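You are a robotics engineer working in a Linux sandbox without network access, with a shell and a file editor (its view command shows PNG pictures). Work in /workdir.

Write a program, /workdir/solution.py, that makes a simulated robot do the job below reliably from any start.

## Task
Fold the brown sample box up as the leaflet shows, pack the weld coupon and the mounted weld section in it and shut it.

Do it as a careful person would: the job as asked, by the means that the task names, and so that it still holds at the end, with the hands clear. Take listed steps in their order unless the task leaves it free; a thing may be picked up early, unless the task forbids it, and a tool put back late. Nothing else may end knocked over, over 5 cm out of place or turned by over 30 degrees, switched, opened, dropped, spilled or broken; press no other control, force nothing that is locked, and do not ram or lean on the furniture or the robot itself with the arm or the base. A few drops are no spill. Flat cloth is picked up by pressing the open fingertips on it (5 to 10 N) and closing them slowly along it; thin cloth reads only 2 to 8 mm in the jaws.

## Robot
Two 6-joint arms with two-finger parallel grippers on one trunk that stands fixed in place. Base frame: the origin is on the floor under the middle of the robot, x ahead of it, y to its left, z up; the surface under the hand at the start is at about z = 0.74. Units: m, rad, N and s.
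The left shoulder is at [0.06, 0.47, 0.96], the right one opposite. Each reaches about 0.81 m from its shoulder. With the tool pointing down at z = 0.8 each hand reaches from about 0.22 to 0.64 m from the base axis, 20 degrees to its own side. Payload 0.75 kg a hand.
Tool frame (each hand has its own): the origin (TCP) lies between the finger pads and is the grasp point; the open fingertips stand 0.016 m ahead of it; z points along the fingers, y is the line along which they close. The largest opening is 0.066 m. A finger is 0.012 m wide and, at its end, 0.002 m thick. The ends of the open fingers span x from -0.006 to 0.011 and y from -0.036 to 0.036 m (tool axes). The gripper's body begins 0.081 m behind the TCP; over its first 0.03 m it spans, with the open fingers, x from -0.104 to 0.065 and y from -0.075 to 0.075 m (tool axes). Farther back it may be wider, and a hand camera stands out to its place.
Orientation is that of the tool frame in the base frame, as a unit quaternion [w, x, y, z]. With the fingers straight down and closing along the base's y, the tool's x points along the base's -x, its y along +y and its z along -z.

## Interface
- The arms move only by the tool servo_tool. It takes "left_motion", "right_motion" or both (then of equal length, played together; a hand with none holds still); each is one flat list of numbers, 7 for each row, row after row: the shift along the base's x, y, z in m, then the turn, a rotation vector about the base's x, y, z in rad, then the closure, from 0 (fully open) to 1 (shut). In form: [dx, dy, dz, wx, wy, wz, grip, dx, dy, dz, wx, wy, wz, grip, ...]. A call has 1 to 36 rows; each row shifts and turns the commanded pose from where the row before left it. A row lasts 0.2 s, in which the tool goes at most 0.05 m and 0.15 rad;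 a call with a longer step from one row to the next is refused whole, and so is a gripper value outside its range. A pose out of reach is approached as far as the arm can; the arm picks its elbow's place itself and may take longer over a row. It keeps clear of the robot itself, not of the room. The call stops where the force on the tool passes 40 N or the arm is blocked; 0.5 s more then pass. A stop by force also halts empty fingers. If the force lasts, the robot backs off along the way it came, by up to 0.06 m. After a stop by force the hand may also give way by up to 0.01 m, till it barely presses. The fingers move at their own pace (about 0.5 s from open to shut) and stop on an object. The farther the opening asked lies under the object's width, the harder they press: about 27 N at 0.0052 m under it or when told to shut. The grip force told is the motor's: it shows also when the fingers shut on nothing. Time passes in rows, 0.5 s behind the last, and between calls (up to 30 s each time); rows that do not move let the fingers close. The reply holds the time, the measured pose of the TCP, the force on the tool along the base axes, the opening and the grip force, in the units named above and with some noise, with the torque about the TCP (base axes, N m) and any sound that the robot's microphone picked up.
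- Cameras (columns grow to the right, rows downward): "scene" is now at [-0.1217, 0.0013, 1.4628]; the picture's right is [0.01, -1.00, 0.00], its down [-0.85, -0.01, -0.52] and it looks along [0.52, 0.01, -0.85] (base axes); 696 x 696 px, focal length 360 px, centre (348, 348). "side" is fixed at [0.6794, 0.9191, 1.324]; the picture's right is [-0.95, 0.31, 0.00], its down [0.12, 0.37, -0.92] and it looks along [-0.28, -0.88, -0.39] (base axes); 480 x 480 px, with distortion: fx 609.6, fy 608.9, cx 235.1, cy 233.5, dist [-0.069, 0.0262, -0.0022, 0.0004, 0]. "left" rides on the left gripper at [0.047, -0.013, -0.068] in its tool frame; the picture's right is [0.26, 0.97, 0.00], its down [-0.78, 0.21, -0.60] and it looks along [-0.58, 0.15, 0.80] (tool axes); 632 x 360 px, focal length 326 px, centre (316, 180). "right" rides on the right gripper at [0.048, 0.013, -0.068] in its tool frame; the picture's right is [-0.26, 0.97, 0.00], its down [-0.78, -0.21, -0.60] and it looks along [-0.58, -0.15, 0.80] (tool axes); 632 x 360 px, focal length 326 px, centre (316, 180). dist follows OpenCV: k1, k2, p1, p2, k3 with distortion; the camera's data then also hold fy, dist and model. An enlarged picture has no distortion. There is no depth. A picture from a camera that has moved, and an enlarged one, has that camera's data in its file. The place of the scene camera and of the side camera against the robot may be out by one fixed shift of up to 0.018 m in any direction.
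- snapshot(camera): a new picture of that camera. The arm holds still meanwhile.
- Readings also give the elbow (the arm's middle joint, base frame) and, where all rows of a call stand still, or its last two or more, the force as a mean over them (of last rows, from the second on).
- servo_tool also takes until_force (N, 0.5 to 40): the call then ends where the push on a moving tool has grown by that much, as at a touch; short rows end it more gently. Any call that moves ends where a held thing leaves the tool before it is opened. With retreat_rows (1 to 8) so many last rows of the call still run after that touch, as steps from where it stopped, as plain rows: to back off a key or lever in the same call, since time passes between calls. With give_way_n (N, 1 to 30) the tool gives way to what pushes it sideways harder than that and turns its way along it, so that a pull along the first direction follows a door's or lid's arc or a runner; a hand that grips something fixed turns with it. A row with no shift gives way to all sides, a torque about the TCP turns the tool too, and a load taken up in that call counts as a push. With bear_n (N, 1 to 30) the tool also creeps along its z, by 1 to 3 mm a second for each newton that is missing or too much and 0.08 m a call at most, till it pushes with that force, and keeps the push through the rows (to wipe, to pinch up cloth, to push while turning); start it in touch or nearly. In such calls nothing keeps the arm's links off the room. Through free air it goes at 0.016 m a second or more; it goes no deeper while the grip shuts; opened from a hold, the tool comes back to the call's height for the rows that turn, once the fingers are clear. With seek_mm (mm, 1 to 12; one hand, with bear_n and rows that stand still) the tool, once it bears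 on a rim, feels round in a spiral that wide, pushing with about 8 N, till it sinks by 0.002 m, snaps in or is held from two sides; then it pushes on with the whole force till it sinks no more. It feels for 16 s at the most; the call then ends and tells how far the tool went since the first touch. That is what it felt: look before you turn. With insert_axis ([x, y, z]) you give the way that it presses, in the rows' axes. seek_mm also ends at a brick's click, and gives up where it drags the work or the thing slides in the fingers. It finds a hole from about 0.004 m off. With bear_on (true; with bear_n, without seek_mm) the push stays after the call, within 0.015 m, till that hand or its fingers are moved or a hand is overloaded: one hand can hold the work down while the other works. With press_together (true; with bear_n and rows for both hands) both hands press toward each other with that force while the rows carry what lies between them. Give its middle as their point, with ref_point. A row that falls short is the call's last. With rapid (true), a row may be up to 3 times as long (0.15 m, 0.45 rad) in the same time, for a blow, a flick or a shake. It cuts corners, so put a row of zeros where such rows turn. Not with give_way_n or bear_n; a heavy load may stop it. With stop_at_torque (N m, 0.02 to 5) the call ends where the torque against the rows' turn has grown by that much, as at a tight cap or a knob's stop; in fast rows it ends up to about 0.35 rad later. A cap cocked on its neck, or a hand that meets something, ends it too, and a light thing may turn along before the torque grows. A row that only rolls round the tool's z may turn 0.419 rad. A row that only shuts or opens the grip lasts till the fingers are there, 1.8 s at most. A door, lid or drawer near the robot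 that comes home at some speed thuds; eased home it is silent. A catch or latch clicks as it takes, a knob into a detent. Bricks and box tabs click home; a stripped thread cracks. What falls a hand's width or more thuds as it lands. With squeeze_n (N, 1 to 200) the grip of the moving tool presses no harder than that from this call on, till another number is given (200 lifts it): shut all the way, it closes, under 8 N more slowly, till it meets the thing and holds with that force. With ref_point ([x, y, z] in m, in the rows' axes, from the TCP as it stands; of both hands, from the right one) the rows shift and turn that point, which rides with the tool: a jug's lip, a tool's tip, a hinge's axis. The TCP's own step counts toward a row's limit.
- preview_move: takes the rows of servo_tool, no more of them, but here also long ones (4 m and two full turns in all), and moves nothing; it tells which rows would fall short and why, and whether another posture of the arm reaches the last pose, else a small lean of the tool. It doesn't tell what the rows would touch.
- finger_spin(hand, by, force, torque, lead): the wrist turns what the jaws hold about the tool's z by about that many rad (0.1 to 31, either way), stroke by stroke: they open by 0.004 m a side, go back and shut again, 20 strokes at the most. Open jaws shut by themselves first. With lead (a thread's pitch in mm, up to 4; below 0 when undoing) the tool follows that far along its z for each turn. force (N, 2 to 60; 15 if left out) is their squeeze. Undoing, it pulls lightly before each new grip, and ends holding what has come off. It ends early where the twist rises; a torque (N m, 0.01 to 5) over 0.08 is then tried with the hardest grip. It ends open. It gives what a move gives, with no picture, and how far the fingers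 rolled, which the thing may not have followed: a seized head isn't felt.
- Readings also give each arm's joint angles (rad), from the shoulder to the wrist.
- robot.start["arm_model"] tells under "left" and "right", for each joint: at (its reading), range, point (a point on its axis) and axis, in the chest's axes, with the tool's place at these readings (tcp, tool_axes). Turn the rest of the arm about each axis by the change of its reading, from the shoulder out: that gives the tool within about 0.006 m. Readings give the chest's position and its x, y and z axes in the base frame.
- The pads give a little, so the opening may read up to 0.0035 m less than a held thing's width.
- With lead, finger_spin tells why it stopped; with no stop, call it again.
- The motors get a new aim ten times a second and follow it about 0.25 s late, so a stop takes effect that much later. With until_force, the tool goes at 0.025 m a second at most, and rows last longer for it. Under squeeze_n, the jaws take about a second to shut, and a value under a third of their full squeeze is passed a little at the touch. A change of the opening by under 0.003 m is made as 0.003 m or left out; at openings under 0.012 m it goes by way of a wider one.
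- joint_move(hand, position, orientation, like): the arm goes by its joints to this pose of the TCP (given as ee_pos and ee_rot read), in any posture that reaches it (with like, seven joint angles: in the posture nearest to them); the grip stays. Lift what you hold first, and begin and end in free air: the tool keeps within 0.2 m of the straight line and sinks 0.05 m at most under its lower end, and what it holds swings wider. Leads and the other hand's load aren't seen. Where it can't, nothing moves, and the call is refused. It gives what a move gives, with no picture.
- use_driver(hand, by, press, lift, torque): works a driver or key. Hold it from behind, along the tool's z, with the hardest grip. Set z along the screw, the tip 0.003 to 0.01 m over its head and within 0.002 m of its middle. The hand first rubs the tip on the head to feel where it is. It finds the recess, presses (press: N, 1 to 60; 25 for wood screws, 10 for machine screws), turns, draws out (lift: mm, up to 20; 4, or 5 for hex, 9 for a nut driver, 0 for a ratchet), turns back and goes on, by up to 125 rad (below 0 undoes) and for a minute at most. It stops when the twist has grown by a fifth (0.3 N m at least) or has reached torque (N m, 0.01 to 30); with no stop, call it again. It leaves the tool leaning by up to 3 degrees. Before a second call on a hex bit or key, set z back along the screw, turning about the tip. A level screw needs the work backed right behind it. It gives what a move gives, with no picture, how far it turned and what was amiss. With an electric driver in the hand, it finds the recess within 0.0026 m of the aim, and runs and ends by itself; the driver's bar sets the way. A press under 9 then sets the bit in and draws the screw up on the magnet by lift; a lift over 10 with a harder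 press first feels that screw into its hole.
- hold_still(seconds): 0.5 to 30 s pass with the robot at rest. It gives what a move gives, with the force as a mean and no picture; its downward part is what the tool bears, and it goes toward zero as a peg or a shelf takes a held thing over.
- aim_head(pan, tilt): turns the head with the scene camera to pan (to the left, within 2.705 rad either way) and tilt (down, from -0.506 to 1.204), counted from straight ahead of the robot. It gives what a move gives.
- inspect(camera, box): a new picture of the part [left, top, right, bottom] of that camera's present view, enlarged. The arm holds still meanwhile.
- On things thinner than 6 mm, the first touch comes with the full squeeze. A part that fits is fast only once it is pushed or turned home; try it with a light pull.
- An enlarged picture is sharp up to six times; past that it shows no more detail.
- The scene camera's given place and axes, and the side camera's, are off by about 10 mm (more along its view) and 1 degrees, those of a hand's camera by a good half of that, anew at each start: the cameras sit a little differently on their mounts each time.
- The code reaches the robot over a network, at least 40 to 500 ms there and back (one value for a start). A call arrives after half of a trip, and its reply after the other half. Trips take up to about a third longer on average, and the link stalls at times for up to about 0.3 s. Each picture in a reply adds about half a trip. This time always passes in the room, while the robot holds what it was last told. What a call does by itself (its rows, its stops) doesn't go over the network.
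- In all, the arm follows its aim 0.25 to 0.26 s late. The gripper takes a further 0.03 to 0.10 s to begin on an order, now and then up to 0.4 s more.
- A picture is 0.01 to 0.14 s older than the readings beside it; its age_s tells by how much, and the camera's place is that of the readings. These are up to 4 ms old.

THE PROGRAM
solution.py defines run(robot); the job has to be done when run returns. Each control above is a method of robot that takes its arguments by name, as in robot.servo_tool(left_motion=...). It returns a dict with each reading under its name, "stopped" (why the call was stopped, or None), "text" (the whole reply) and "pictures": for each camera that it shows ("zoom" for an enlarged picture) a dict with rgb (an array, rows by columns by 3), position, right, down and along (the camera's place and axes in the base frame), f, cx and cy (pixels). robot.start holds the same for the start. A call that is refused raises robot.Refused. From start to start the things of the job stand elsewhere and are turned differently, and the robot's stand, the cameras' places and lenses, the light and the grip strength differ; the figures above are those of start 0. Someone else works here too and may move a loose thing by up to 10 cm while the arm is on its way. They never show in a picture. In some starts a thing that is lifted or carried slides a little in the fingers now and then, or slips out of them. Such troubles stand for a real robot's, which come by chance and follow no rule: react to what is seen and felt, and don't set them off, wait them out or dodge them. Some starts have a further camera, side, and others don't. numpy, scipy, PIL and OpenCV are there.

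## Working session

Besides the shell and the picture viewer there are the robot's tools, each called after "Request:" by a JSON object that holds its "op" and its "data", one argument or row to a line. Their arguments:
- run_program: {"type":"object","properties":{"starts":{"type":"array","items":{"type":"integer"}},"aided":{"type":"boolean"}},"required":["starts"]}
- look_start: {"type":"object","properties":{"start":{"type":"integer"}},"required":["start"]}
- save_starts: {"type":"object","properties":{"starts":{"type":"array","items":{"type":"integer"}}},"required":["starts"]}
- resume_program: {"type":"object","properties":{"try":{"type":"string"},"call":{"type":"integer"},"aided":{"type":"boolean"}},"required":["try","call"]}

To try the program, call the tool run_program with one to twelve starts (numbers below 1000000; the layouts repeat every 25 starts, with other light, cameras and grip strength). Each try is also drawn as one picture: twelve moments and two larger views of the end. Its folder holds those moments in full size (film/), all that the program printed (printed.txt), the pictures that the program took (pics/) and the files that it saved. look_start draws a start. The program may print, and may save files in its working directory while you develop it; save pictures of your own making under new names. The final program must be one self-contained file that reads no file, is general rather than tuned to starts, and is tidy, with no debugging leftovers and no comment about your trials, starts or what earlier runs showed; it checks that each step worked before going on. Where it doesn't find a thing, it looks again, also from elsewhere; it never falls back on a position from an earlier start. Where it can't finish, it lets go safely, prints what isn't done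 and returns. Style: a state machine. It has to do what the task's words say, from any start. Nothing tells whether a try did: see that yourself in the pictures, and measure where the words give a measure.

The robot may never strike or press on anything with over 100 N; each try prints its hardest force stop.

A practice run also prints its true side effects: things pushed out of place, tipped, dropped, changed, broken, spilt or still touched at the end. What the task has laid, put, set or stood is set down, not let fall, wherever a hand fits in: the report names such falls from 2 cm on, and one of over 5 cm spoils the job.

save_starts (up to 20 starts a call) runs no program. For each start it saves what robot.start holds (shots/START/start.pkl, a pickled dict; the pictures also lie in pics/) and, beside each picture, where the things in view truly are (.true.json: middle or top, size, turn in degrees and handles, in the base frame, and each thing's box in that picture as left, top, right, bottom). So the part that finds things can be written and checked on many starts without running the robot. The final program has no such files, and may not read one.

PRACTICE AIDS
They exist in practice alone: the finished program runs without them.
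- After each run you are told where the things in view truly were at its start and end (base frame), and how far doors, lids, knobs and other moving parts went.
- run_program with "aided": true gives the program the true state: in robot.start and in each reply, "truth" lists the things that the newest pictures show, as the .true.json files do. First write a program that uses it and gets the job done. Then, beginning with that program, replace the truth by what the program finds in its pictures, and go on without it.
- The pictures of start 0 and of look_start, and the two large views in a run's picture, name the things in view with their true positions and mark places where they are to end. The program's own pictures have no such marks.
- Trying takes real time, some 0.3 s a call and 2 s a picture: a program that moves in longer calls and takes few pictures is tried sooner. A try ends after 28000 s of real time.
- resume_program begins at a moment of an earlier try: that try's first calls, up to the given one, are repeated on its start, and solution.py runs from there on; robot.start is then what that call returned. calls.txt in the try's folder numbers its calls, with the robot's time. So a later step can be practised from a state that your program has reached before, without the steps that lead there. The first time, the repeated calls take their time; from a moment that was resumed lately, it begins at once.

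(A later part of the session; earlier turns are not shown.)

```bash
cd /workdir/dev; sed -n 330,660p d_ops.py
```

```text
        super().__init__(box.creased(name, top), Choices(workers, boxes, touched), pressing(routes, [box, rocked, boxes[-1]]),
                         (([0, 1, -2], slice(None)), (slice(0, -2), [2])))

    def place(self, angle, along):
        return self.down.folded({self.name: angle}).point(self.name, self.panel.at(self.radius, along, -0.0024))

    def perform(self, hands, hand, worker, holder):
        helper, out = other(hand), self.panel.out
        hands.move({helper: [dict(to=holder.path[0] + UP * 0.012), dict(to=holder.path[1], step=0.008)]})
        hands.settle(helper, tries=1)
        hands.touch({hand: worker.path[0]})
        level = UP * (hands.arms[hand].tip[2] - worker.path[0][2])
        outside, under = worker.path[:2] + level
        hands.move({hand: [dict(to=outside + UP * 0.002, heading=UP), dict(to=under + UP * 0.002, step=0.008)]})
        hands.settle(hand, within=0.0015, tries=1)
        hands.move({hand: [dict(to=under, push=-6 * UP, rows=2)]})
        if not self.on_lid:
            hands.move({helper: [dict(to=holder.path[0], step=0.008), dict(to=holder.path[0] + UP * 0.035),
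                                 dict(to=holder.path[2] + UP * 0.07)]})
        hands.press(helper, holder.path[2], 26)

        def waypoint(angle, load):
            normal = rad(max(angle, 85 - worker.lean))
            force = load * CREASE * self.panel.width / self.radius
            return dict(to=self.place(angle, worker.along) + level, push=force * (UP * np.cos(normal) - out * np.sin(normal)), rows=2)

        hands.sweep(hand, waypoint, np.linspace(0, self.top, 8), self.hold, self.top * 0.45)
        hands.let_go(hand, by=out * 0.02)
        hands.let_go(helper, by=holder.path[0] - holder.path[2] + UP * 0.01 if self.on_lid else UP * 0.02)


class FoldEar(Job):
    """Pinches the ear of a standing side and turns it round its crease, into the box."""

    GRIP = 0.5

    def __init__(self, box, name, top):
        self.name, panel = name, PANELS[name]
        inward, along = -PANELS[panel.parent].out, -panel.out
        self.angles = np.linspace(box.angles[name], top, 9)
        boxes = [box] + [box.folded({panel.parent: 88, name: a}) for a in self.angles]
        middle = panel.at(0.039) + inward * 0.0005
        path = [b.point(name, middle) for b in boxes]
        frames = np.array([b.frame(name)[0] for b in boxes])
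        workers = [Stroke(frames @ frame(inward + panel.out * np.tan(rad(skew)), side * UP), 0, [self.GRIP] + [1.0] * len(self.angles),
                          path, (skew / 20) ** 2) for skew in (0, 10, -10, 20, -20) for side in (-1, 1)]
        routes = [(np.array([inward * x + along * y + spot(0, 0)]), (x / 0.12) ** 2 + (y / 0.15) ** 2)
                  for x in (0, 0.045) for y in (-0.02, 0.02, 0.06)]
        super().__init__(box.creased(name, top).folded({panel.parent: 88}),
                         Choices(workers, boxes, (name, panel.parent)), pressing(routes, boxes[-1:]))

    def perform(self, hands, hand, worker, holder):
        hands.press(other(hand), holder.path[0], 14)
        hands.pinch(hand, worker.path[0])
        way = [dict(to=to, R=R) for to, R in zip(worker.path[1:], worker.turns[1:])]
        hands.move({hand: way})
        hands.wait(4)
        back = [w for w, angle in zip(way, self.angles) if angle > 0.5 * self.angles[-1]]
        hands.move({hand: back[::-1] + [dict(grip=self.GRIP, rows=2)]})
        hands.let_go(*HANDS)


class RollFront(Job):
    """Pushes the front wall upright, rolls the inner wall over the ears and pinches it home."""

    name, GRIP = "inner wall", 0.15
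    # The leading fingertip's y and z and the opening, in mm; the push inward and downward, in N.
    ROLL = ((-78, 66, 56, 6, 1), (-68, 62, 56, 7, 4), (-57, 58, 56, 6, 6), (-51, 45, 56, 3, 7), (-46, 40, 36, 6, 9), (-48, 28, 33, 4, 9))

    def __init__(self, box):
        panel, now = PANELS["inner wall"], box.angles["wall top"] + box.angles["inner wall"]
        rising = [box.folded({"front wall": a}) for a in np.linspace(min(box.angles["front wall"] + 25, 80), 90, 3)]
        pushed = panel.at(np.interp(now, (5, 30), (0.024, 0.006)), 0, -CARD / 2)
        arc = np.array([b.point("inner wall", pushed) for b in rising])
        edge = box.point("inner wall", panel.at(panel.length))
        start = np.array([0, box.cloud()[:, 1].min() - 0.022, min(edge[2] - 0.02, arc[0, 2])])
        path = np.array([start, *arc, *(spot(0, y, z) for y, z, *_ in self.ROLL[2:4])])
        workers = [Stroke(frame(turn(1, rad(skew)) @ -UP, np.array([0.0, side, 0.0])), side, self.GRIP, path + [x, 0, 0],
                          (skew / 25) ** 2 + (x / 0.04) ** 2) for x in (-0.02, 0, 0.02) for skew in (0, 14, -14, 28, -28) for side in (-1, 1)]
        routes = [(np.array([spot(x, y)]), (x / 80) ** 2 + ((y - 50) / 80) ** 2) for x in (-30, 0, 30) for y in (50, 100)]
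        boxes = [box, *rising, *(rising[-1].folded({"wall top": top, "inner wall": 14}) for top in (65, 92))]
        front = ("front wall", "wall top", "inner wall", "right front ear", "left front ear")
        super().__init__(box.folded(dict.fromkeys((*front, "right side", "left side"), 90)),
                         Choices(workers, boxes, front), pressing(routes, boxes[-2:-1]))

    def perform(self, hands, hand, worker, holder):
        arm, helper, x = hands.arms[hand], other(hand), worker.path[0][0] / MM
        hands.press(helper, holder.path[0], 22)
        hands.sounds = ""
        hands.move({hand: [dict(to=worker.path[0], step=0.025)]})
        hands.settle(hand, within=0.002, tries=1)
        hands.move({hand: [dict(to=to, push=np.array([0, 3.0, 0]), rows=2) for to in worker.path[1:4]]})
        for y, z, gap, inward, down in self.ROLL:
            grip = 1 - gap * MM / OPENING
            to = spot(x, y, z) + worker.R @ (arm.point - fingertip(worker.side, grip))
            hands.move({hand: [dict(to=to, grip=grip, push=np.array([0.0, inward, -down]), rows=3)]})
            arm.correct(0.5)
        if arm.error[2] > 0.012:
            raise Trouble("the inner wall does not go down behind the ears")
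        arm.point, arm.bias, low = TIP, np.zeros(6), spot(x, -78, 6)
        hands.move({hand: [dict(to=low + [0, 0.007, 0], grip=0.55, push=-9 * UP, rows=6)], helper: [dict(push=-16 * UP, rows=2)]})
        if arm.error[2] > 0:
            hands.move({hand: [dict(push=-18 * UP, rows=3)]})
        hands.move({hand: [dict(push=np.zeros(3), heading=UP, rows=2), dict(to=low, grip=1.0, rows=5)]})
        for back in (-6, -9, -11, -11):
            for lean in (13, back):
                hands.move({hand: [dict(R=turn(0, rad(lean)) @ frame(worker.R[:, 2] * [1, 0, 1], worker.R[:, 1] * [0, 1, 0]), rows=4)]})
            if "click" in hands.sounds:
                break
        hands.move({hand: [dict(grip=0.7, rows=6), dict(grip=0.1, rows=3)]})
        hands.let_go(*HANDS)

    def give_up(self, hands, plan):
        hands.move({plan.hand: [dict(grip=0.0, rows=3)]})
        hands.let_go(plan.hand, by=UP * 0.07)
        hands.let_go(other(plan.hand))


class Crimp(Job):
    """Pushes a panel that already stands farther over, so that it springs back less."""

    def __init__(self, box, name, top, hold=8):
        self.name, self.hold, panel = name, hold, PANELS[name]
        self.panel, self.radius = panel, panel.length - 0.013
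        self.down = box.rocked(box.angles["lid"] + box.angles["back wall"]) if panel.parent == "lid" else box
        self.angles = np.linspace(box.angles[name], top, 5)
        boxes = [self.down.folded({name: a}) for a in (self.angles[0], *self.angles)]
        workers = []
        for along in panel.rim + np.array([0, -0.18, 0.18]) * panel.width:
            arc, cost = [self.place(a, along) for a in self.angles], ((along - panel.rim) / 0.06) ** 2
            workers += [Stroke(R, 0, 1.0, [arc[0] + panel.out * 0.022, *arc], cost + 3 * (0.6 + R[:, 2] @ panel.out) ** 2, along=along)
                        for R in PRESSING if R[:, 2] @ panel.out < -0.2]
        routes = [(np.array([b.point(panel.parent, at) for b in (box, self.down)]), ((a - 0.015) / 0.07) ** 2 + (k / 0.07) ** 2)
                  for a in (0.015, -0.03) for k in (-0.035, 0, 0.035)
                  for at in [PANELS[panel.parent].corners.mean(0) + UP * CARD / 2 + panel.out * a + panel.axis * k]]
        touched = (name, *(n for n, p in PANELS.items() if p.parent == name))
        super().__init__(box.creased(name, top), Choices(workers, boxes, touched), pressing(routes, [box, boxes[-1]]))

    def place(self, angle, along):
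        return self.down.folded({self.name: angle}).point(self.name, self.panel.at(self.radius, along, -0.004))

    def perform(self, hands, hand, worker, holder):
        helper, out = other(hand), self.panel.out
        hands.move({helper: [dict(to=holder.path[0] + UP * 0.012)]})
        hands.press(helper, holder.path[1], 26)
        hands.move({hand: [dict(to=worker.path[0], step=0.03)]})
        hands.settle(hand, within=0.002, tries=1)

        def waypoint(angle, load):
            force = load * CREASE * self.panel.width / self.radius * min(1, (angle - self.angles[0]) / 40)
            return dict(to=self.place(angle, worker.along), push=force * (UP * np.cos(rad(angle)) - out * np.sin(rad(angle))), rows=2)

        hands.sweep(hand, waypoint, self.angles, self.hold, self.angles[-1] * 0.55)
        hands.let_go(hand, by=out * 0.02)
        hands.let_go(helper, by=holder.path[0] - holder.path[1] + UP * 0.015)


class CreaseBack(Job):
    """Pins the back wall to the table and tips the tray up by one side, which folds the back wall's crease."""

    name, GRIP, TOP = "back wall", 0.4, 55

    def __init__(self, box):
        angles = np.r_[0, np.linspace(0, self.TOP, 6), 0.4 * self.TOP]
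        boxes = [box] + [box.tipped(a) for a in angles[1:]]
        self.turns = turn(0, -rad(angles))
        workers = []
        for name, y, first, swing in product(("left side", "right side"), (-0.04, -0.02), (40, 30, 20), (self.TOP, 40)):
            side, R = PANELS[name], box.frame(name)[0]
            path = [b.point(name, side.at(0.026) + [0, y, 0]) for b in boxes]
            leans = turn(0, rad(first - angles * swing / self.TOP))
            workers += [Stroke(leans @ frame(-R @ side.out, k * R[:, 2]), 0, [self.GRIP] + [1.0] * 6 + [self.GRIP], path,
                               (y + 0.04) * 8 + (self.TOP - swing) / 30) for k in (-1, 1)]
        routes = [(np.array([spot(x, 116)]), (x / 40) ** 2) for x in (-15, 0, 15)]
        super().__init__(box.folded({"back wall": 21}), Choices(workers, boxes, ("left side", "right side")),
                         pressing(routes, [boxes[-2]]), ((slice(0, -2), [0]),))

    def perform(self, hands, hand, worker, holder):
        hands.press(other(hand), holder.path[0], 20)
        hands.pinch(hand, worker.path[0])
        way = [dict(to=to, R=R, step=0.015, push=2.5 * T[:, 2]) for to, R, T in zip(worker.path, worker.turns, self.turns)]
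        hands.move({hand: way[2:-1]}, holding=True)
        hands.wait(8)
        hands.move({hand: [*way[-3:3:-1], dict(way[-1], push=np.zeros(3))]}, holding=True)
        hands.let_go(other(hand), by=UP * 0.035)
        hands.move({hand: [dict(way[1], push=np.zeros(3)), dict(grip=self.GRIP, rows=2)],
                    other(hand): [dict(to=holder.path[0] + [0, -0.01, 0.08], rows=5)]})
        hands.let_go(hand)


class Shut(Job):
    """One open hand strokes the lid over and ends astride its crease; the other holds the front wall, then tucks the flap in."""

    STAGES = ((43, 40, 0.11), (43, 42, 0.046), (59, 43, 0.046), (74, 44, 0.046), (87, 46, 0.046), (90, 54, 0.046), (90, 70, 0.046))
    name, ASTRIDE = "shut", (71, 81, 88)

    def __init__(self, box):
        now, lid, flap = (box.angles["back wall"], box.angles["lid"]), PANELS["lid"], PANELS["flap"]
        stages = [stage for stage in self.STAGES if sum(stage[:2]) > sum(now) + 8]
        boxes = [box, box] + [box.folded({"back wall": back, "lid": angle}) for back, angle, _ in stages]
        boxes += [box.folded({"back wall": 90, "lid": angle, "flap": box.angles["flap"] if angle < 75 else 92}) for angle in self.ASTRIDE]
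        workers = []
        for R, along in product(any_roll(tool_directions((22, 30, 38)), 15), (-0.025, 0, 0.025)):
            side = np.sign(R[2, 1]) or 1
            behind = -side * OPENING * R[:, 1]
            if behind[1] > 0.046 and 0.028 < -behind[2] < 0.043 and R[1, 2] < -0.25:
                radii = [stage[2] for stage in stages] + [(behind[1] - 0.001) / np.sin(rad(angle)) for angle in self.ASTRIDE]
                edge = box.point("lid", lid.at(lid.length, along)) - UP * 0.03
                path = [edge + [0, 0.04, 0], edge + [0, 0.005, 0]]
                path += [b.point("lid", lid.at(r, along, -0.003)) for b, r in zip(boxes[2:], radii)]
                workers.append(Stroke(R, side, 0.0, path, (along / 0.05) ** 2 + (behind[0] / 0.03) ** 2))
        ajar, half, shut = boxes[-3:]
        self.folds = np.linspace(box.angles["flap"], 108, 5)
        tuckers = []
        for x in (-0.03, 0, 0.03):
            arc = [ajar.folded({"flap": angle}).point("flap", flap.at(0.026, x, -0.003)) for angle in self.folds]
            path = [spot(x / MM, -58, 46), spot(x / MM, -135, 66), arc[0] + [0, -0.012, 0.022], *arc, spot(x / MM, arc[-1][1] / MM, 56),
                    spot(x / MM, -95, 62), half.point("lid", lid.at(0.14, x, -0.025)), shut.point("lid", lid.at(0.138, x, -0.002))]
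            tuckers += [Stroke(R, 0, 1.0, path, (x / 0.06) ** 2 + 4 * (0.83 - R[1, 2]))
                        for R in any_roll(tool_directions((50, 56), 15)) if R[1, 2] > 0.7]
        super().__init__(box.folded({"back wall": 88, "lid": 93, "flap": 86}), Choices(workers, boxes, ("lid", "flap", "back wall"), True),
                         Choices(tuckers, [boxes[-5], boxes[-4], *[ajar] * 6, half, half, half, shut],
                                 ("front wall", "wall top", "inner wall", "flap", "lid")), ((slice(-6, -2), slice(0, -2)),))

    def perform(self, hands, hand, worker, holder):
        helper, forward = other(hand), np.array([0.0, -1.0, 0.0])
        hands.press(helper, holder.path[0], 20)
        hands.move({hand: [dict(to=worker.path[0], step=0.03)]})
        hands.settle(hand, within=0.003, tries=1)
        for to in worker.path[1:-4]:
            hands.move({hand: [dict(to=to, step=0.015)]})
        hands.let_go(helper, by=0.008 * forward + UP * 0.016)
        hands.move({helper: [dict(to=holder.path[1], step=0.02)]})
        hands.move({hand: [dict(to=to, step=0.005, push=-3.5 * UP) for to in worker.path[-4:-2]]})
        hands.move({helper: [dict(to=holder.path[2] + 0.03 * forward, step=0.02), dict(to=holder.path[2], step=0.015)]})
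        hands.settle(*HANDS, within=0.0015, tries=1)
        for to, load in zip(holder.path[3:8], (0, 1, 3, 5, 6)):
            hands.move({helper: [dict(to=to, rows=3, push=-load * forward)], hand: [dict(push=0.7 * load * forward - 3.5 * UP, rows=3)]})
        hands.move({helper: [dict(to=holder.path[8], rows=5)], hand: [dict(to=worker.path[-2], push=4 * forward - 8 * UP, rows=5)]})
        hands.move({helper: [dict(to=holder.path[9], push=np.zeros(3), rows=3)], hand: [dict(push=-8 * UP, rows=3)]})
        hands.move({helper: [dict(to=holder.path[10] + 0.03 * forward, step=0.02), dict(to=holder.path[10], step=0.02)]})
        hands.move({helper: [dict(to=holder.path[11], step=0.008), dict(push=-15 * UP, rows=3)]})
        hands.wait(8)
        hands.let_go(hand, by=UP * 0.03 - 0.01 * forward)
        hands.let_go(helper)
        hands.wait(3)


class Transfer(Job):
    """Picks an item up and sets it down at one of these targets: places in the box's frame, each with a cost."""

    def __init__(self, box, item, targets, base):
        self.name, self.item, self.base = item.name, item, base
        self.grip, self.targets = 0.2 if item.round else 0.36, [place for place, _ in targets]
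        turns = product(range(0, 360, 30), [0]) if item.round else product((0, 180), (0, 15, -15, 30, -30))
        self.grasps = [(turn(2, rad(yaw)) @ turn(1, rad(tilt)) @ frame(-UP, np.array([0.0, 1.0, 0.0])), turn(2, rad(skew)),
                        (tilt / 30) ** 2 + (skew / 20) ** 2) for yaw, skew in turns for tilt in (0, 15, -15, 30, -30, 40, -40)]
        super().__init__(box, Choices((Stroke(place.R @ R, 0, self.grip, [place.p + UP * (base + 0.006 + overhang(R, 0, 0))], cost)
                                       for R, *_ in self.grasps for place, cost in targets), [box], ("floor",)))

    def plan(self, room, place, limit=WORST):
        best, source, picks, puts = Plan(), place.of(self.item.place), None, self.workers
        standing, room = self.standing(room, place) if self.base > TABLE else 0, self.room(room)
        for hand in HANDS if standing < limit else ():
            putting = puts.costs(hand, [place], room, limit - standing)[0].reshape(-1, len(self.targets)) + standing
            if putting.min() >= limit:
                continue
            picks = picks or Choices((Stroke(source.R @ skew @ R, 0, 0.0, [source.p + UP * (self.item.base + 0.006 + overhang(R, 0, 0))], cost)
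                                      for R, skew, cost in self.grasps), [self.outcome], ("floor",))
            total = picks.costs(hand, [place], room)[0][:, None] + putting
            while total.min() < limit:
                i, k = np.unravel_index(total.argmin(), total.shape)
                j = i * len(self.targets) + k
                if not picks.checked[i]:
                    total[i] += picks.check_box(i)
                elif not puts.checked[j]:
                    total[i, k] += puts.check_box(j)
                else:
                    limit = total[i, k]
                    best = Plan(limit, hand, picks.strokes[i])
                    best.worker.put, best.target = puts.strokes[j], Item(self.name, place.then(self.targets[k]), self.base)
        return best

    def room(self, room):
        return room.without(self.item.solid)

    def holds(self, arm):
        return arm.grip > 0.9 and arm.width > 0.012

    def perform(self, hands, hand, worker, holder):
        hands.move({hand: [dict(to=worker.path[0] + UP * 0.03), dict(to=worker.path[0] + UP * 0.004, step=0.012)]})
        hands.settle(hand, within=0.002, tries=2)
        hands.move({hand: [dict(to=worker.path[0], step=0.004), dict(grip=1.0, rows=5)]})
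        if not self.holds(hands.arms[hand]):
            raise Trouble(f"the {self.name} is not in the jaws")
        self.set_down(hands, hand, worker.put)

    def set_down(self, hands, hand, stroke):
        hands.ferry(hand, stroke)
        hands.settle(hand, within=0.002, tries=1)
        hands.touch({hand: stroke.path[0]})
        if not self.holds(hands.arms[hand]):
            raise Trouble(f"the {self.name} slipped out of the jaws")
        hands.move({hand: [dict(grip=stroke.grip, rows=3)]})
        hands.let_go(hand)

    def give_up(self, hands, plan):
        if self.holds(hands.arms[plan.hand]):
            self.set_down(hands, plan.hand, plan.worker)
        else:
            hands.let_go(plan.hand)


def packing(box, item):
    """Sets an item on one half of the box's floor, clear of where the flap and the wings come down and of what lies there already."""
    targets = []
    for yaw, x, y in product(rad(np.arange(0, 360, 30)), (-1, 1), (-1, 1)):
        half = Item(item.name, Place(0, 0, yaw)).corners.max(0) + 0.004 * item.round
        place = Place(x * (0.068 - half[0]), 0.006 + y * (0.05 - half[1]), yaw)
        if all(Item(item.name, place).solid.distance(points).min() > 0.008 for points in box.load):
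            targets.append((place, 0.3 * (y < 0)))
    return Transfer(box, item, targets or [(Place(), 0)], TABLE + CARD)
```

```bash
cd /workdir/dev; cat i_eyes.py j_main.py
```

```text
# ---------------------------------------------------------------- looking

LOOKOUTS = ((0.3, 0.36, 25), (0.42, 0.28, 0), (0.38, 0.08, 0), (0.3, 0.1, 25), (0.28, 0.16, 10))


class Eyes:
    """The cameras, and what has been learnt of their faults."""

    def __init__(self, hands):
        self.hands, self.robot = hands, hands.robot
        self.fault, self.wide, self.colours, self.overview, self.wrists = np.zeros(6), None, None, None, {}

    def aim(self, pan, tilt):
        self.hands.update(self.robot.aim_head(pan=pan, tilt=tilt))
        self.fault, self.wide = np.zeros(6), View(self.robot.snapshot(camera="scene")["pictures"]["scene"])

    def picture(self, points, margin=0.0):
        """An enlarged picture of these points and their surroundings."""
        wide = self.wide.shifted(self.fault)
        uv = wide.project(points)
        half = min(np.ptp(uv, axis=0).max() / 2 + margin * wide.f / 0.9, wide.size.min() / 2 - 1)
        middle = np.clip((uv.min(0) + uv.max(0)) / 2, half, wide.size - half)
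        return self.robot.inspect(camera="scene", box=[int(x) for x in (*(middle - half), *(middle + half))])["pictures"]["zoom"]

    def view(self, points, margin=0.0):
        return hide_robot(View(self.picture(points, margin)).shifted(self.fault), self.hands.arms)

    def sight_blank(self):
        """A sighting of the flat blank, and the estimate (as in `adjust`) that it leads to."""
        plane = Plane(self.view(NEARBY))
        self.colours = Colours([plane])
        places = find_blank(plane, self.colours)
        picture, found = self.picture(places[0].world(Box().cloud()), 0.05), []
        for place in places:
            sighting = Sighting(View(picture))
            sighting.view.hidden = hide_robot(View(picture).shifted(self.fault), self.hands.arms).hidden
            x = np.r_[place.p[:2], place.yaw, self.fault, np.zeros(34)]
            sighting.measure(x, True)
            found.append((sighting, x))
        sighting, x = max(found, key=lambda pair: pair[0].fits)
        if sighting.fits < 0.7:
            raise Trouble("the flat blank is not to be seen")
        return sighting, adjust([sighting], x)

    def survey(self):
        """The blank's place and the room, as well as the scene camera alone can tell them."""
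        x = self.sight_blank()[1]
        self.fault = x[3:9]
        return Place(*x[:3]), self.map_room(Place(*x[:3]))

    def map_room(self, place):
        view = self.view(NEARBY)
        score, leaflet = find_leaflet(Plane(view), self.colours)
        things = [leaflet.world(LEAFLET)] if score > 0.15 else []
        for corners in things:
            cover(view.hidden, view, corners)
        return Room(find_table(Plane(view), self.colours, place), [Solid(corners, 1) for corners in things])

    def tour(self, hand, place, room):
        """Sightings of the blank by one hand's camera."""
        arm, shots = self.hands.arms[hand], []
        for joints in viewpoints(hand, place, room):
            self.hands.travel({hand: (joints, 0.0)})
            self.hands.wait(0.5)
            shots.append((self.robot.snapshot(camera=hand)["pictures"][hand], arm.reading))
        self.hands.home(hand)
        mask = finger_mask([picture for picture, _ in shots])
        mount = fit_mount(View(shots[0][0]), shots[0][1], mask)
        sightings = [Sighting(View(picture), hand, reading, mount) for picture, reading in shots]
        fingers = np.float32(cv2.dilate(mask[::2, ::2], np.ones((9, 9))))
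        for sighting in sightings:
            sighting.view.hidden = fingers
        self.wrists[hand] = mount, fingers, Colours([Plane(sighting.view) for sighting in sightings])
        return sightings

    def calibrate(self, room):
        """Finds the faults of the scene camera and of both arms from many views of the blank; returns the blank's place."""
        first, x = self.sight_blank()
        self.hands.work_at(Place(*x[:3]), Box(), room)
        sightings = [first, *(sighting for hand in HANDS for sighting in self.tour(hand, Place(*x[:3]), room))]
        if Place(*self.sight_blank()[1][:3]).apart(Place(*x[:3])) > 0.005:
            raise Trouble("the blank has been moved")
        for rough in (True, False):
            for sighting in sightings[1:]:
                sighting.measure(x, rough)
            x = adjust(sightings, x)
        agreed = Counter(s.hand for s in sightings if s.fits > 0.6 and np.linalg.norm(s.misses(x)) < 8)
        if min(agreed[hand] for hand in HANDS) < 4:
            raise Trouble("the cameras do not agree about the blank")
        self.fault = x[3:9]
        for hand, arm in self.hands.arms.items():
            arm.calibrate(faults_of(hand, x))
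        return Place(*x[:3])

    def find_box(self, before, after, way, room):
        """The box's shape and place after a job that was to bring it from one shape to the other, and along this way."""
        self.overview = self.view(NEARBY)
        wide, (shapes, changed) = Fit(self.overview, self.colours, room), hypotheses(before, after)
        any_turn = [Place(*way[-1].p[:2], yaw) for yaw in rad(np.arange(0, 360, 5))]
        for guesses, changing in ((guesses_along(way), changed), (any_turn, CREASES)):
            starts = [(box, wide.search(box, guesses)) for box in shapes]
            close = Fit(self.view(np.vstack([place.world(box.cloud()) for box, place in starts]), 0.04), self.colours, room)
            box, place = close.best(starts, changing)
            if close.agreement(box, place) > 0.72:
                return box, place
        raise Trouble("the box is not to be made out")

    def spot(self, name, view, colours, place, room, known=None, closer=None):
        """The item, if this view shows it. Unless it lies where it is known to, it is looked at more closely."""
        view = copy(view)
        for _ in range(3):
            score, at = find_item(name, view, colours, room)
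            if score < 0.15:
                break
            rough = Item(name, at, TABLE + CARD * all(abs(place.local(at.p)) < 0.085))
            if known and known.measured and cdist(rough.corners, known.corners).min(1).max() < 0.009:
                return known
            score, at = find_item(name, closer(rough.corners, 0.06) if closer else view, colours, room, rough)
            if score > 0.35:
                return Item(name, at, rough.base, True)
            view.hidden = cover(view.hidden.copy(), view, rough.corners)
        return None

    def find_items(self, box, place, room, known):
        """The items that the last overview shows, and those that it neither shows nor misses at their known places."""
        items = {name: item for name, item in known.items() if not vacant(item, self.overview, self.colours, box.at(place))}
        for name in () if box.shut and len(items) == len(SIZES) else SIZES:
            items[name] = self.spot(name, self.overview, self.colours, place, room, items.get(name), self.view) or items.get(name)
        return {name: item for name, item in items.items() if item}

    def seek_items(self, names, place, room):
        """Looks for items with the hands' cameras, from several places above the table."""
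        items = {}
        for hand, (x, y, lean) in product(HANDS, LOOKOUTS):
            arm, (mount, fingers, colours) = self.hands.arms[hand], self.wrists[hand]
            R = turn(1, rad(lean)) @ frame(-UP, np.array([0.0, 1.0, 0.0]))
            joints = inverse(hand, np.array([x, y * np.sign(SHOULDER[hand][1]), TABLE + 0.27]), R)
            if len(items) < len(names) and self.hands.clearance(hand, [joints], 0.0) > 0.04:
                self.hands.travel({hand: (joints, 0.0)})
                self.hands.wait(0.5)
                view = View(self.robot.snapshot(camera=hand)["pictures"][hand])
                view.p, view.R, view.hidden = arm.p + arm.R @ mount[0], arm.R @ mount[1], fingers
                found = (self.spot(name, view, colours, place, room) for name in names if name not in items)
                items.update({item.name: item for item in found if item})
            if (x, y, lean) == LOOKOUTS[-1]:
                self.hands.home(hand)
        return items

    def bare_table(self, spots):
        """Those of these spots round which the last overview shows nothing but table."""
        around = spots[:, None] + ring(0.02, 0.05)
        uv = self.overview.project(np.dstack([around, np.full(around.shape[:2], TABLE)]))
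        return spots[sample(np.float32(self.colours.on_table(self.overview)) * (1 - self.overview.hidden), uv).mean(1) > 0.92]

    def sees_change(self, box, place, items, room):
        """Whether the box or one of these items is no longer where it was."""
        view = self.view(NEARBY)
        return (any(vacant(item, view, self.colours, box.at(place)) for item in items)
                or Fit(view, self.colours, room).strayed(box, place))


# ---------------------------------------------------------------- the state machine

def folding(box, name, top, hold=8):
    if box.angles[name] >= 50:
        return Crimp(box, name, top, hold)
    return FoldOver(box, name, top, hold) if box.angles["lid"] >= 16 or PANELS[name].parent == "lid" else RaiseLid(box)


def both(part, least, job, *arguments):
    return [(f"{side} {part}", least, job, (f"{side} {part}", *arguments)) for side in ("right", "left")]


# The leaflet's folds. Those of a stage may come in any order: the crease, the least angle that will do, the job and its arguments.
STAGES = (both("side", 74, folding, 146),
          both("front ear", 72, FoldEar, 160),
          [("front wall", 28, folding, ("front wall", 88, 3))],
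          [("inner wall", 76, RollFront, ())],
          both("back ear", 72, FoldEar, 160),
          [*both("wing", 87, folding, 157), ("flap", 48, folding, ("flap", 120, 4))],
          [("back wall", 13, CreaseBack, ())])
HEAD_AIMS = ((0.0, 0.95), (-0.25, 0.85), (0.25, 1.05))
EASY, HARD, TRIES, DOUBT = 2.0, 3.0, 8, 15


class Stuck(Exception):
    """The job cannot be finished."""


class Packer:
    """Each state is a method that returns the next one."""

    def __init__(self, robot):
        self.hands = Hands(robot)
        self.eyes, self.tries = Eyes(self.hands), Counter()
        self.fixtures, self.box, self.place, self.items, self.folded = Room(), Box(), None, {}, set()
        self.job, self.plan, self.goal, self.barred, self.calibrated = None, None, None, [], False

    def run(self):
        state = self.survey
        while state:
            try:
                state = state()
            except (Trouble, self.hands.robot.Refused, ValueError, QhullError, cv2.error) as trouble:
                print(f"{state.__name__}: {trouble}")
                state = self.recover
            except Stuck as reason:
                print(f"cannot go on: {reason}")
                state = self.give_up

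    def count(self, what, most=TRIES):
        self.tries[what] += 1
        if self.tries[what] > most:
            raise Stuck(f"'{what}' has been tried {most} times")

    @property
    def loose(self):
        return [item for item in self.items.values() if item.base == TABLE]

    @property
    def room(self):
        return Room(self.fixtures.edges, self.fixtures.things[1:] + [item.solid for item in self.loose])

    @property
    def missing(self):
        return [name for name in SIZES if name not in self.items]

    @property
    def unpacked(self):
        return [name for name in SIZES if name in self.missing or not self.items[name].stowed(self.place)]

    def open_stages(self):
        """The folds that are still to be made. One that was good before has to have opened beyond doubt."""
        stages = [[(name, job, arguments) for name, least, job, arguments in stage
                   if self.box.angles[name] < least - DOUBT * (name in self.folded) or name == "inner wall"]
                  for stage in STAGES[4 * self.box.rolled:]]
        self.folded = set(CREASES) - {name for stage in stages for name, *_ in stage}
        return [] if self.box.shut else [stage for stage in stages if stage]

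    def open_jobs(self):
        """The jobs that may come next."""
        for stage in self.open_stages():
            return [job(self.box, *arguments) for _, job, arguments in stage]
        if self.unpacked:
            return [packing(self.loaded(set(SIZES) - {name}), self.items[name]) for name in self.unpacked if name in self.items][:1]
        return [Shut(self.box)]

    def loaded(self, names):
        inside = [item for name, item in self.items.items() if name in names and item.base > TABLE]
        return Box(self.box.angles, [self.place.local(item.solid.points) for item in inside])

    def search(self, jobs, room, limit):
        """The best place to which the box can be slid for one of these jobs: its cost, the way there and the job."""
        routes, best = Routes(room, self.box, self.place, self.barred), (np.inf, None, None)
        for bound in np.unique(np.minimum(limit, (2.4, 3.4, 5, WORST))):
            for job in jobs:
                cost, goal = job.best_place(room, routes.places(), min(bound, best[0]))
                if goal:
                    best = (cost, routes.way_to(goal), job)
            if best[1]:
                break
        return best

    def survey(self):
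        self.count("find the blank")
        self.hands.home()
        self.eyes.aim(*HEAD_AIMS[(self.tries["find the blank"] - 1) % len(HEAD_AIMS)])
        self.place, self.fixtures = self.eyes.survey()
        return self.calibrate

    def calibrate(self):
        self.place = self.eyes.calibrate(self.fixtures)
        self.fixtures, self.calibrated = self.eyes.map_room(self.place), True
        return self.look

    def look(self):
        job, old = self.job, self.place
        self.box, self.place = self.eyes.find_box(self.box, job.outcome if job else self.box, job.way if job else [old], self.fixtures)
        carried = {name: Item(name, self.place.then(old.of(item.place)), item.base) for name, item in self.items.items() if item.base > TABLE}
        self.job, self.items = None, self.eyes.find_items(self.box, self.place, self.fixtures, {**self.items, **carried})
        self.box = self.loaded(SIZES)
        if self.missing and self.tries["find the items"] < 2:
            return self.seek
        return self.move if self.goal and self.place.apart(self.goal) > 0.03 else self.choose

    def seek(self):
        self.count("find the items")
        self.hands.work_at(self.place, self.box, self.room)
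        self.items.update(self.eyes.seek_items(self.missing, self.place, self.fixtures))
        return self.look

    def choose(self):
        if self.box.shut:
            return self.finish
        jobs, room, self.goal = self.open_jobs(), self.room, None
        if not jobs:
            return self.seek
        self.job, self.plan = min(((job, job.plan(room, self.place)) for job in jobs), key=lambda pair: pair[1].cost)
        here = self.plan.cost - 0.5 * self.tries["new place"]
        if here > EASY and self.tries["new place"] < 8:
            cost, way, _ = self.search(jobs, room, min(here, WORST))
            cost = np.inf if self.barred else min(cost, here)
            if cost > HARD and self.loose:
                _, freed, job = self.search(jobs, self.fixtures, min(cost - 1, WORST))
                if freed and (self.plan_parking(freed, job) or self.plan_parking(freed[:len(freed) // 2 + 1], job)):
                    return self.work
            if way:
                self.tries["new place"] += 1
                self.job, self.goal, self.tries["slide"] = None, way[-1], 0
                return self.move
        if not self.plan.hand:
            raise Stuck(f"the hands cannot reach the box for '{self.job.name}'")
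        self.count(self.job.name)
        self.tries["new place"], self.barred = 0, []
        return self.work

    def plan_parking(self, way, job):
        """Plans to set aside the item that is most in the way of this move and this job."""
        swept = thinned(np.vstack([way[-1].world(job.sweep), *(place.world(self.box.cloud()) for place in way)]) * [1, 1, 0], 0.02)

        def distance(point):
            return np.linalg.norm(swept[:, :2] - point[:2], axis=1).min()

        bare = self.eyes.bare_table(np.array(list(product(np.arange(0.3, 0.7, 0.03), np.arange(-0.48, 0.5, 0.03)))))
        for item in sorted(self.loose, key=lambda item: distance(item.place.p)):
            room, spots = self.room.without(item.solid), []
            for x, y in bare:
                at = np.array([[x, y, TABLE + 0.01]])
                if room.inside(at) > 0.055 and room.gap(at) > 0.075 and distance(at[0]) > max(0.05, distance(item.place.p) + 0.03):
                    spots.append((np.linalg.norm(at[0, :2] - item.place.p[:2]) + 8 * max(0, 0.22 - distance(at[0])), x, y))
            targets = [(self.place.of(Place(x, y, item.place.yaw + rad(swing))), cost + abs(swing) / 200)
                       for cost, x, y in sorted(spots)[:40] for swing in (0, 45, -45)]
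            if targets and self.tries["park " + item.name] < 4:
                parking = Transfer(self.box, item, targets, TABLE)
                plan = parking.plan(self.room, self.place)
                if plan.hand:
                    self.tries["park " + item.name] += 1
                    self.job, self.plan = parking, plan
                    return True
        return False

    def move(self):
        self.tries["slide"] += 1
        way = Routes(self.room, self.box, self.place, self.barred).way_to(self.goal)
        job, self.plan = sliding(self.box, self.room, way)
        if not self.plan.hand:
            self.barred += way[1:2]
        if not self.plan.hand or self.tries["slide"] > TRIES:
            return self.choose
        self.job = job
        return self.work

    def work(self):
        hands, job, plan = self.hands, self.job, self.plan
        job.way = job.way or [self.place]
        hands.work_at(self.place, self.box, job.room(self.room))
        hands.hover(plan.strokes)
        if self.tries["things moved"] < 3 and self.eyes.sees_change(self.box, self.place, self.loose, self.fixtures):
            self.tries.update({"things moved": 1, job.name: -1})
            self.job = None
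        else:
            self.tries["things moved"] = 0
            try:
                job.perform(hands, plan.hand, plan.worker, plan.holder)
                if isinstance(job, Transfer):
                    self.items[job.name] = plan.target
            except Trouble as trouble:
                print(f"{job.name}: {trouble}")
                job.give_up(hands, plan)
            hands.work_at(job.way[-1], job.outcome, job.room(self.room))
        hands.leave(*plan.strokes)
        return self.look

    def recover(self):
        self.count("recover", 12)
        self.hands.free()
        return self.look if self.calibrated else self.survey

    def finish(self):
        self.hands.wait(10)
        self.box, self.place = self.eyes.find_box(self.box, self.box, [self.place], self.fixtures)
        if not self.box.shut:
            return self.look
        if self.unpacked:
            raise Stuck("an item lies outside the shut box")
        print("done: the box is folded, packed and shut")

    def give_up(self):
        with suppress(Trouble, self.hands.robot.Refused):
            self.hands.free()
        undone = [f"fold the {name}" for stage in self.open_stages() for name, *_ in stage] + [f"pack the {name}" for name in self.unpacked]
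        print("not done:", ", ".join(undone + ["shut the box"] * (not self.box.shut)))


def run(robot):
    Packer(robot).run()
```

```bash
cd /workdir/dev; cat e_see.py f_room.py
```

```text
# ---------------------------------------------------------------- pictures

NAMES = list(PANELS)
CREASES = NAMES[1:]
FINGER_END = {side: np.array([(x + k * half, side * (33 + y), z) for k in (-1, 1)
                              for x, z, half, ys in ((3.4, 16, 5, (0, 1.6)), (0.56, -34, 18.6, (4.16, 21.7))) for y in ys]) * MM
              for side in (-1, 1)}


def blurred(image, sigma):
    return cv2.GaussianBlur(image.astype(np.float32), (0, 0), sigma)


def sample(image, uv):
    """The image at a list or a grid of pixel places."""
    if not len(uv):
        return np.zeros(uv.shape[:-1] + image.shape[2:])
    values = cv2.remap(image, np.float32(uv - 0.5).reshape(len(uv), -1, 2), None, cv2.INTER_LINEAR, borderMode=cv2.BORDER_REPLICATE)
    return values.reshape(uv.shape[:-1] + image.shape[2:])


class View:
    """A picture with its camera. `warm` is high on card and low on the table; `hidden` marks where the robot is in the way."""

    def __init__(self, picture):
        self.R = np.array([picture[axis] for axis in ("right", "down", "along")], float).T
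        self.R, self.p = Rotation.from_matrix(self.R).as_matrix(), np.array(picture["position"], float)
        self.f, self.centre = picture["f"], np.array([picture["cx"], picture["cy"]])
        self.rgb = blurred(picture["rgb"], 0.7)
        total = self.rgb.sum(2) + 30
        self.warm, self.light = (self.rgb[..., 0] - self.rgb[..., 2]) / total, np.log(total)
        self.size = np.array(total.shape[::-1])
        self.hidden = np.zeros(total.shape, np.float32)

    def shifted(self, fault):
        view = copy(self)
        view.p, view.R = self.p + fault[:3], rot(fault[3:]) @ self.R
        return view

    def project(self, points):
        seen = (points - self.p) @ self.R
        return seen[..., :2] / np.maximum(seen[..., 2:], 0.01) * self.f + self.centre

    def on_plane(self, uv, height):
        rays = np.concatenate([(uv - self.centre) / self.f, np.ones_like(uv[..., :1])], -1) @ self.R.T
        return self.p + rays * (height - self.p[2]) / np.minimum(rays[..., 2:], -0.02)

    def gradient(self, points, directions):
        """How the pictures of these points move along these directions when the points move."""
        seen = (points - self.p) @ self.R
        return (np.c_[directions, -np.sum(directions * seen[:, :2], 1) / seen[:, 2]] * self.f / seen[:, 2:]) @ self.R.T


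def make_rims(step=0.005):
    """Points along the cut edges of all panels, on both faces: panel, point, the edge's outward normal and the face's."""
    rims = []
    for number, (name, panel) in enumerate(PANELS.items()):
        for a, b in zip(panel.corners, np.roll(panel.corners, -1, 0)):
            out, count = unit(np.cross(b - a, UP)), round(np.linalg.norm(b - a) / step)
            for point in a + np.outer((np.arange(count) + 0.5) / max(count, 1), b - a):
                joined = any(p.solid.distance(point[None] + out * 0.001)[0] < 0 for n, p in PANELS.items() if n != name)
                rims += [(number, joined, *(point + face * CARD / 2), *out, *face) for face in (UP, -UP)]
    rims = np.array(rims)
    return rims[:, 0].astype(int), rims[:, 1] > 0, rims[:, 2:5], rims[:, 5:8], rims[:, 8:]


RIM_PANEL, RIM_JOINED, RIM_POINT, RIM_OUT, RIM_FACE = make_rims()
FLAT_OUTLINES = [ConvexHull(panel.corners[:, :2]).equations for panel in PANELS.values()]


def hits(frames, eye, points):
    """For each panel and each point, how far along the line of sight the panel lies, with the point at 1."""
    reach = np.full((len(frames), len(points)), np.inf)
    for row, (R, p), outline in zip(reach, frames, FLAT_OUTLINES):
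        start, way = (eye - p) @ R, (points - eye) @ R
        share = (np.copysign(CARD / 2, start[2]) - start[2]) / (way[:, 2] + 1e-12)
        inside = ((start[:2] + share[:, None] * way[:, :2]) @ outline[:, :2].T + outline[:, 2]).max(1) < 0
        row[inside & (share > 0)] = share[inside & (share > 0)]
    return reach


class Outline:
    """The box's visible edges in one view: their points, the panels they are on, and whether they stand against other card."""

    def __init__(self, view, box, margin=0.004):
        frames = [box.frame(name) for name in NAMES]
        R, p = (np.array(part)[RIM_PANEL] for part in zip(*frames))
        points, out, face = ((R @ v[..., None])[..., 0] for v in (RIM_POINT, RIM_OUT, RIM_FACE))
        points = points + p
        sight = unit(points - view.p)
        uv = view.project(points)
        keep = ((np.sum(out * sight, 1) * np.sum(face * sight, 1) < 0) & (sight @ view.R[:, 2] > 0.3)
                & ((uv > 4) & (uv < view.size - 4)).all(1) & (points[:, 2] > TABLE - 0.01))
        keep[keep] = sample(view.hidden, uv[keep]) < 0.01
        points, out, face, sight, panel, joined = (v[keep] for v in (points, out, face, sight, RIM_PANEL, RIM_JOINED))
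        along = np.cross(out, face)
        across = np.cross(sight, along)
        length = np.linalg.norm(across, axis=1)
        across = across * np.sign(np.sum(across * (out + face), 1))[:, None] / (length[:, None] + 1e-9)
        near, far = (hits(frames, view.p, points + across * gap) for gap in (0.0003, margin))
        near[panel, np.arange(len(panel))] = np.inf
        behind = np.minimum(near.min(0), far.min(0))
        keep = (length > 0.25) & (behind > np.where(joined, 1.012, 1.003))
        self.points, self.panel, self.free = points[keep], panel[keep], np.isinf(behind[keep])
        self.uv = view.project(self.points)
        tangent = view.project(self.points + along[keep] * 0.001) - self.uv
        normal = unit(tangent[:, ::-1] * [1, -1])
        self.normal = normal * np.sign(np.sum(normal * (view.project(self.points + across[keep] * 0.001) - self.uv), 1))[:, None]

    def profile(self, view, reach):
        """How much each place across each edge looks like that edge, from 0 to 1."""
        steps = np.arange(-reach - 2, reach + 3)
        uv = self.uv[:, None] + self.normal[:, None] * steps[:, None]
        warm, light, hidden = (sample(image, uv) for image in (view.warm, view.light, view.hidden))
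        cooler = np.tanh(np.maximum(0, warm[:, :-4] - warm[:, 4:] - 0.01) / 0.25)
        shaded = 0.6 * np.tanh(abs(light[:, 1:-3] - light[:, 3:-1]) / 0.25)
        return np.where(self.free[:, None], cooler, shaded) * (np.maximum(hidden[:, :-4], hidden[:, 4:]) < 0.01)

    def match(self, view, reach):
        """For each edge point, how many pixels farther out the picture has it, and how sure that is."""
        likeness = self.profile(view, reach)
        rows, steps = np.arange(len(likeness)), np.arange(-reach, reach + 1)
        best = np.clip((likeness * np.exp(-0.7 * (steps / reach) ** 2)).argmax(1), 1, 2 * reach - 1)
        a, b, c = (likeness[rows, best + k] for k in (-1, 0, 1))
        return steps[best] + np.clip((c - a) / np.maximum(2 * (2 * b - a - c), 1e-3), -1, 1), np.clip((b - 0.08) / 0.3, 0, 1)


def silhouette(view, box, scale, border=0):
    mask = np.zeros((view.size[::-1] + 2 * border) // scale, np.uint8)
    for name, panel in PANELS.items():
        uv = (np.clip(view.project(box.point(name, panel.corners)), -4000, 4000) + border) / scale - 0.5
        cv2.fillPoly(mask, [np.int32(uv * 8)], 1, cv2.LINE_8, 3)
    return mask.astype(np.float32)


def robust_step(J, miss, sure, spread, prior, moved):
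    """The change that takes away most of these misses while strays count little, and how surely it is known."""
    step = np.zeros(len(prior))
    for tolerance in (3, 1.5, 1, 1, 1):
        weight = sure / (1 + ((miss - J @ step) / (tolerance * spread)) ** 2) / spread ** 2
        information = J.T @ (J * weight[:, None]) + prior
        step = np.linalg.solve(information, J.T @ (weight * miss) - prior @ moved)
    return step, information


# ---------------------------------------------------------------- finding things

LEAFLET = np.array([(x, y, TABLE + z) for x in (-0.21, 0.21) for y, z in ((0, 0), (0.08, 0.265), (0.1, 0.265), (0.193, 0))])
IN_SIGHT = 0.235
NEARBY = np.array([(x, y, TABLE) for x in (IN_SIGHT, 0.85) for y in (-0.62, 0.55)])


def cover(mask, view, points, value=1):
    """Paints the picture of a convex body."""
    points = points[(points - view.p) @ view.R[:, 2] > 0.03]
    if len(points) > 2:
        cv2.fillConvexPoly(mask, cv2.convexHull(np.int32(np.clip(view.project(points), -4000, 4000))), value)
    return mask


def hide_robot(view, arms):
    cube = np.array(list(product((-1, 1), repeat=3)))
    cover(view.hidden, view, PLATFORM.corners + [0.008, 0, 0])
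    for hand, arm in arms.items():
        joints = forward(hand, arm.q)[3][1:4]
        hand_parts = [part.corners for part in PALM] + [finger_points(side, arm.grip) for side in (-1, 1)]
        for points, radius in [(joints[:2], 0.04), (joints[1:], 0.04)] + [(part @ arm.R.T + arm.p, 0.007) for part in hand_parts]:
            cover(view.hidden, view, (points[:, None] + cube * radius).reshape(-1, 3))
    return view


def backdrop(view, room):
    """Where the picture shows the things that stand on the table."""
    mask = np.zeros_like(view.hidden)
    for thing in room.things[1:]:
        cover(mask, view, thing.corners)
    return mask


class Plane:
    """A view laid out flat on a level plane, with rows along the base's x and columns along its y."""

    def __init__(self, view, height=TABLE, cell=0.004, corners=((0.1, -0.9), (1.0, 0.8))):
        self.cell, self.origin = cell, np.array(corners[0], float)
        self.xy = np.stack(np.meshgrid(*(np.arange(a, b, cell) for a, b in zip(*corners)), indexing="ij"), -1)
        self.points = np.dstack([self.xy, np.full(self.xy.shape[:2], height)])
        uv = view.project(self.points)
        self.rgb, self.warm, self.light = (sample(image, uv) for image in (view.rgb, view.warm, view.light))
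        self.known = (sample(view.hidden, uv) < 0.01) & ((uv > 1) & (uv < view.size - 1)).all(-1)

    def stencil(self, polygons, yaw, radius):
        mask = np.zeros((2 * radius + 1,) * 2, np.uint8)
        for corners in polygons:
            cells = np.array(corners)[:, :2] @ turn(2, yaw)[:2, :2].T / self.cell + radius
            cv2.fillPoly(mask, [np.int32(cells[:, ::-1] * 8)], 1, cv2.LINE_8, 3)
        return mask.astype(np.float32)

    def search(self, layers, yaws, allowed=lambda yaw: 1):
        """The place where each layer's polygons best cover that layer's map, and the score there."""
        radius = int(max(np.linalg.norm(np.array(c)[:, :2], axis=1).max() for _, polygons in layers for c in polygons) / self.cell) + 1
        best = (-np.inf, None)
        for yaw in yaws:
            score = allowed(yaw)
            for image, polygons in layers:
                stencil = self.stencil(polygons, yaw, radius)
                score = score * np.maximum(0, cv2.filter2D(np.float32(image * self.known), -1, stencil / stencil.sum(),
                                                           borderType=cv2.BORDER_CONSTANT))
            cell = np.unravel_index(score.argmax(), score.shape)
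            if score[cell] > best[0]:
                best = (score[cell], Place(*self.xy[cell], yaw))
        return best


def rectangle(xs, ys):
    return [(xs[0], ys[0]), (xs[1], ys[0]), (xs[1], ys[1]), (xs[0], ys[1])]


class Colours:
    """The table's and the card's colour in one camera, taken from the cool and the warm end of what lies near the robot."""

    def __init__(self, planes):
        near = (abs(planes[0].xy - [0.45, -0.05]) < [0.18, 0.4]).all(-1)
        warm, rgb = (np.concatenate([getattr(plane, part)[near & plane.known] for plane in planes]) for part in ("warm", "rgb"))
        low, high = np.percentile(warm, (15, 93))
        self.table, self.low, self.span = np.median(rgb[abs(warm - low) < 0.02], 0), low, high - low

    def warmth(self, picture):
        """0 on the table and 1 on card."""
        return (picture.warm - self.low) / self.span

    def green(self, picture):
        rgb = picture.rgb / self.table
        return (2 * rgb[..., 1] - rgb[..., 0] - rgb[..., 2]) / (rgb.sum(-1) + 0.3)

    def bright(self, picture):
        return picture.light - np.log(self.table.sum() + 30)

    def on_table(self, picture):
        return (abs(self.warmth(picture)) < 0.16) & (abs(self.green(picture)) < 0.025) & (abs(self.bright(picture) + 0.05) < 0.36)

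    def on_card(self, picture):
        return (self.warmth(picture) > 0.65) & (self.green(picture) < 0.025) & (self.bright(picture) > -0.6)


def find_blank(plane, colours):
    """The places at which the flat blank may lie, one for each way round."""
    card = colours.on_card(plane) - 1.0 * colours.on_table(plane) - 0.4 * ~colours.on_card(plane)
    shape = [(card, [panel.corners for panel in PANELS.values()])]
    place = plane.search(shape, rad(np.arange(0, 360, 5)))[1]
    return [plane.search(shape, place.yaw + rad(np.arange(-4, 5, 2) + way))[1] for way in (0, 180)]


def find_leaflet(plane, colours):
    white = 1.0 * ((colours.bright(plane) > 0.3) & (colours.warmth(plane) < 0.75))
    table = colours.on_table(plane)
    layers = [(white - table, [rectangle((-0.21, 0.21), (0, 0.014))]), (white - 2 * table, [rectangle((-0.21, 0.21), (0, 0.2))]),
              (table - white + 0.5 * colours.on_card(plane), [rectangle((-0.21, 0.21), (-0.018, -0.004))])]

    def facing(yaw):
        return unit(plane.xy) @ turn(2, yaw)[:2, 1] > 0.75

    place = plane.search(layers, rad(np.arange(-170, -10, 3)), facing)[1]
    return plane.search(layers, place.yaw + rad(np.arange(-2, 3)), facing)


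def find_table(plane, colours, place):
    """The edges of the table round the box: those sides of its outline beyond which the floor shows."""
    table = colours.on_table(plane) & plane.known
    top = cv2.morphologyEx(np.uint8(table), cv2.MORPH_OPEN, np.ones((7, 7)))
    labels = cv2.connectedComponents(top)[1]
    near = np.linalg.norm(plane.xy - place.p[:2], axis=-1) < 0.36
    points = plane.xy[np.isin(labels, labels[near & (top > 0)])].astype(np.float32)
    floor = plane.known & ~table & ~colours.on_card(plane)
    edges = [(-1, 0, IN_SIGHT)]
    corners = cv2.approxPolyDP(cv2.convexHull(points), 0.008, True)[:, 0]
    for a, b in zip(corners, np.roll(corners, -1, 0)):
        out = unit((b - a)[::-1] * [1, -1])
        out = out * np.sign(out @ (a - corners.mean(0)))
        cells = np.clip(np.int32((np.linspace(a, b, 40) + out * 0.02 - plane.origin) / plane.cell), 0, np.array(floor.shape) - 1)
        if np.linalg.norm(b - a) > 0.15 and floor[tuple(cells.T)].mean() > 0.6:
            edges.append((*out, 0.008 - out @ a))
    return edges


def ring(inner, outer):
    spokes = turn(2, rad(np.arange(0, 361, 15)))[:, :2, 0]
    return np.vstack([spokes * outer, spokes[::-1] * inner])


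def item_layers(name, plane, colours):
    """The section is a green disc with a pale mark; the coupon's top is olive with a white label."""
    green, warmth = colours.green(plane), colours.warmth(plane)
    if name == SECTION:
        body = np.clip(green / 0.06 - 1.5, 0, 1)
        return [(body, [ring(0.014, 0.018)]), (1 - 0.5 * body, [ring(0, 0.004)]), (1 - 0.8 * body, [ring(0.023, 0.028)])]
    body = np.clip(green / 0.035 - 0.15 + 0.7 * (abs(warmth - 0.47) < 0.23), -1, 1) * (warmth > 0.18) * (green < 0.17)
    label = np.clip(colours.bright(plane) / 0.3, 0, 1) * np.clip(2.5 - warmth / 0.3, 0, 1) * np.clip(1.3 - green / 0.035, 0, 1)
    return [*((body, [rectangle((s * 0.019, s * 0.038), (-0.011, 0.011))]) for s in (-1, 1)),
            (0.5 + 0.5 * body, [rectangle((-0.04, 0.04), (s * 0.008, s * 0.012)) for s in (-1, 1)]),
            (0.2 + 0.8 * label, [rectangle((-0.0165, 0.0165), (-0.0065, 0.0065))]), (1 - np.maximum(0, body), [ring(0.056, 0.062)])]


def find_item(name, view, colours, room, near=None):
    """The score and the place of an item: roughly, anywhere on the table, or closely, near where it has been seen."""
    if near:
        plane = Plane(view, near.base + SIZES[name][2], 0.001, near.place.p[:2] + [[-0.085], [0.085]])
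    else:
        plane = Plane(view, TABLE + SIZES[name][2], 0.0025, NEARBY[[0, -1], :2] - [[0.05], [0]])
    free = (room.inside(plane.xy) > 0) & (sample(backdrop(view, room), view.project(plane.points - UP * SIZES[name][2])) < 0.5)
    yaws = [0] if name == SECTION else rad(np.arange(0, 180, 2 if near else 10))
    return plane.search(item_layers(name, plane, colours), yaws, lambda yaw: free)


def vacant(item, view, colours, box):
    """Whether the bare table, or the box's bare floor, shows where this item should be."""
    top = item.corners[1::2]
    points = np.vstack([outline_points(top.mean(0) + (top - top.mean(0)) * share, 0.004) for share in (0.3, 0.6)])
    uv, bare = view.project(points), colours.on_table if item.base == TABLE else colours.on_card
    seen = hits([box.frame(name) for name in NAMES], view.p, points).min(0) > 1
    return np.mean(seen & (sample(np.float32(bare(view)), uv) > 0.5)) > 0.4
```

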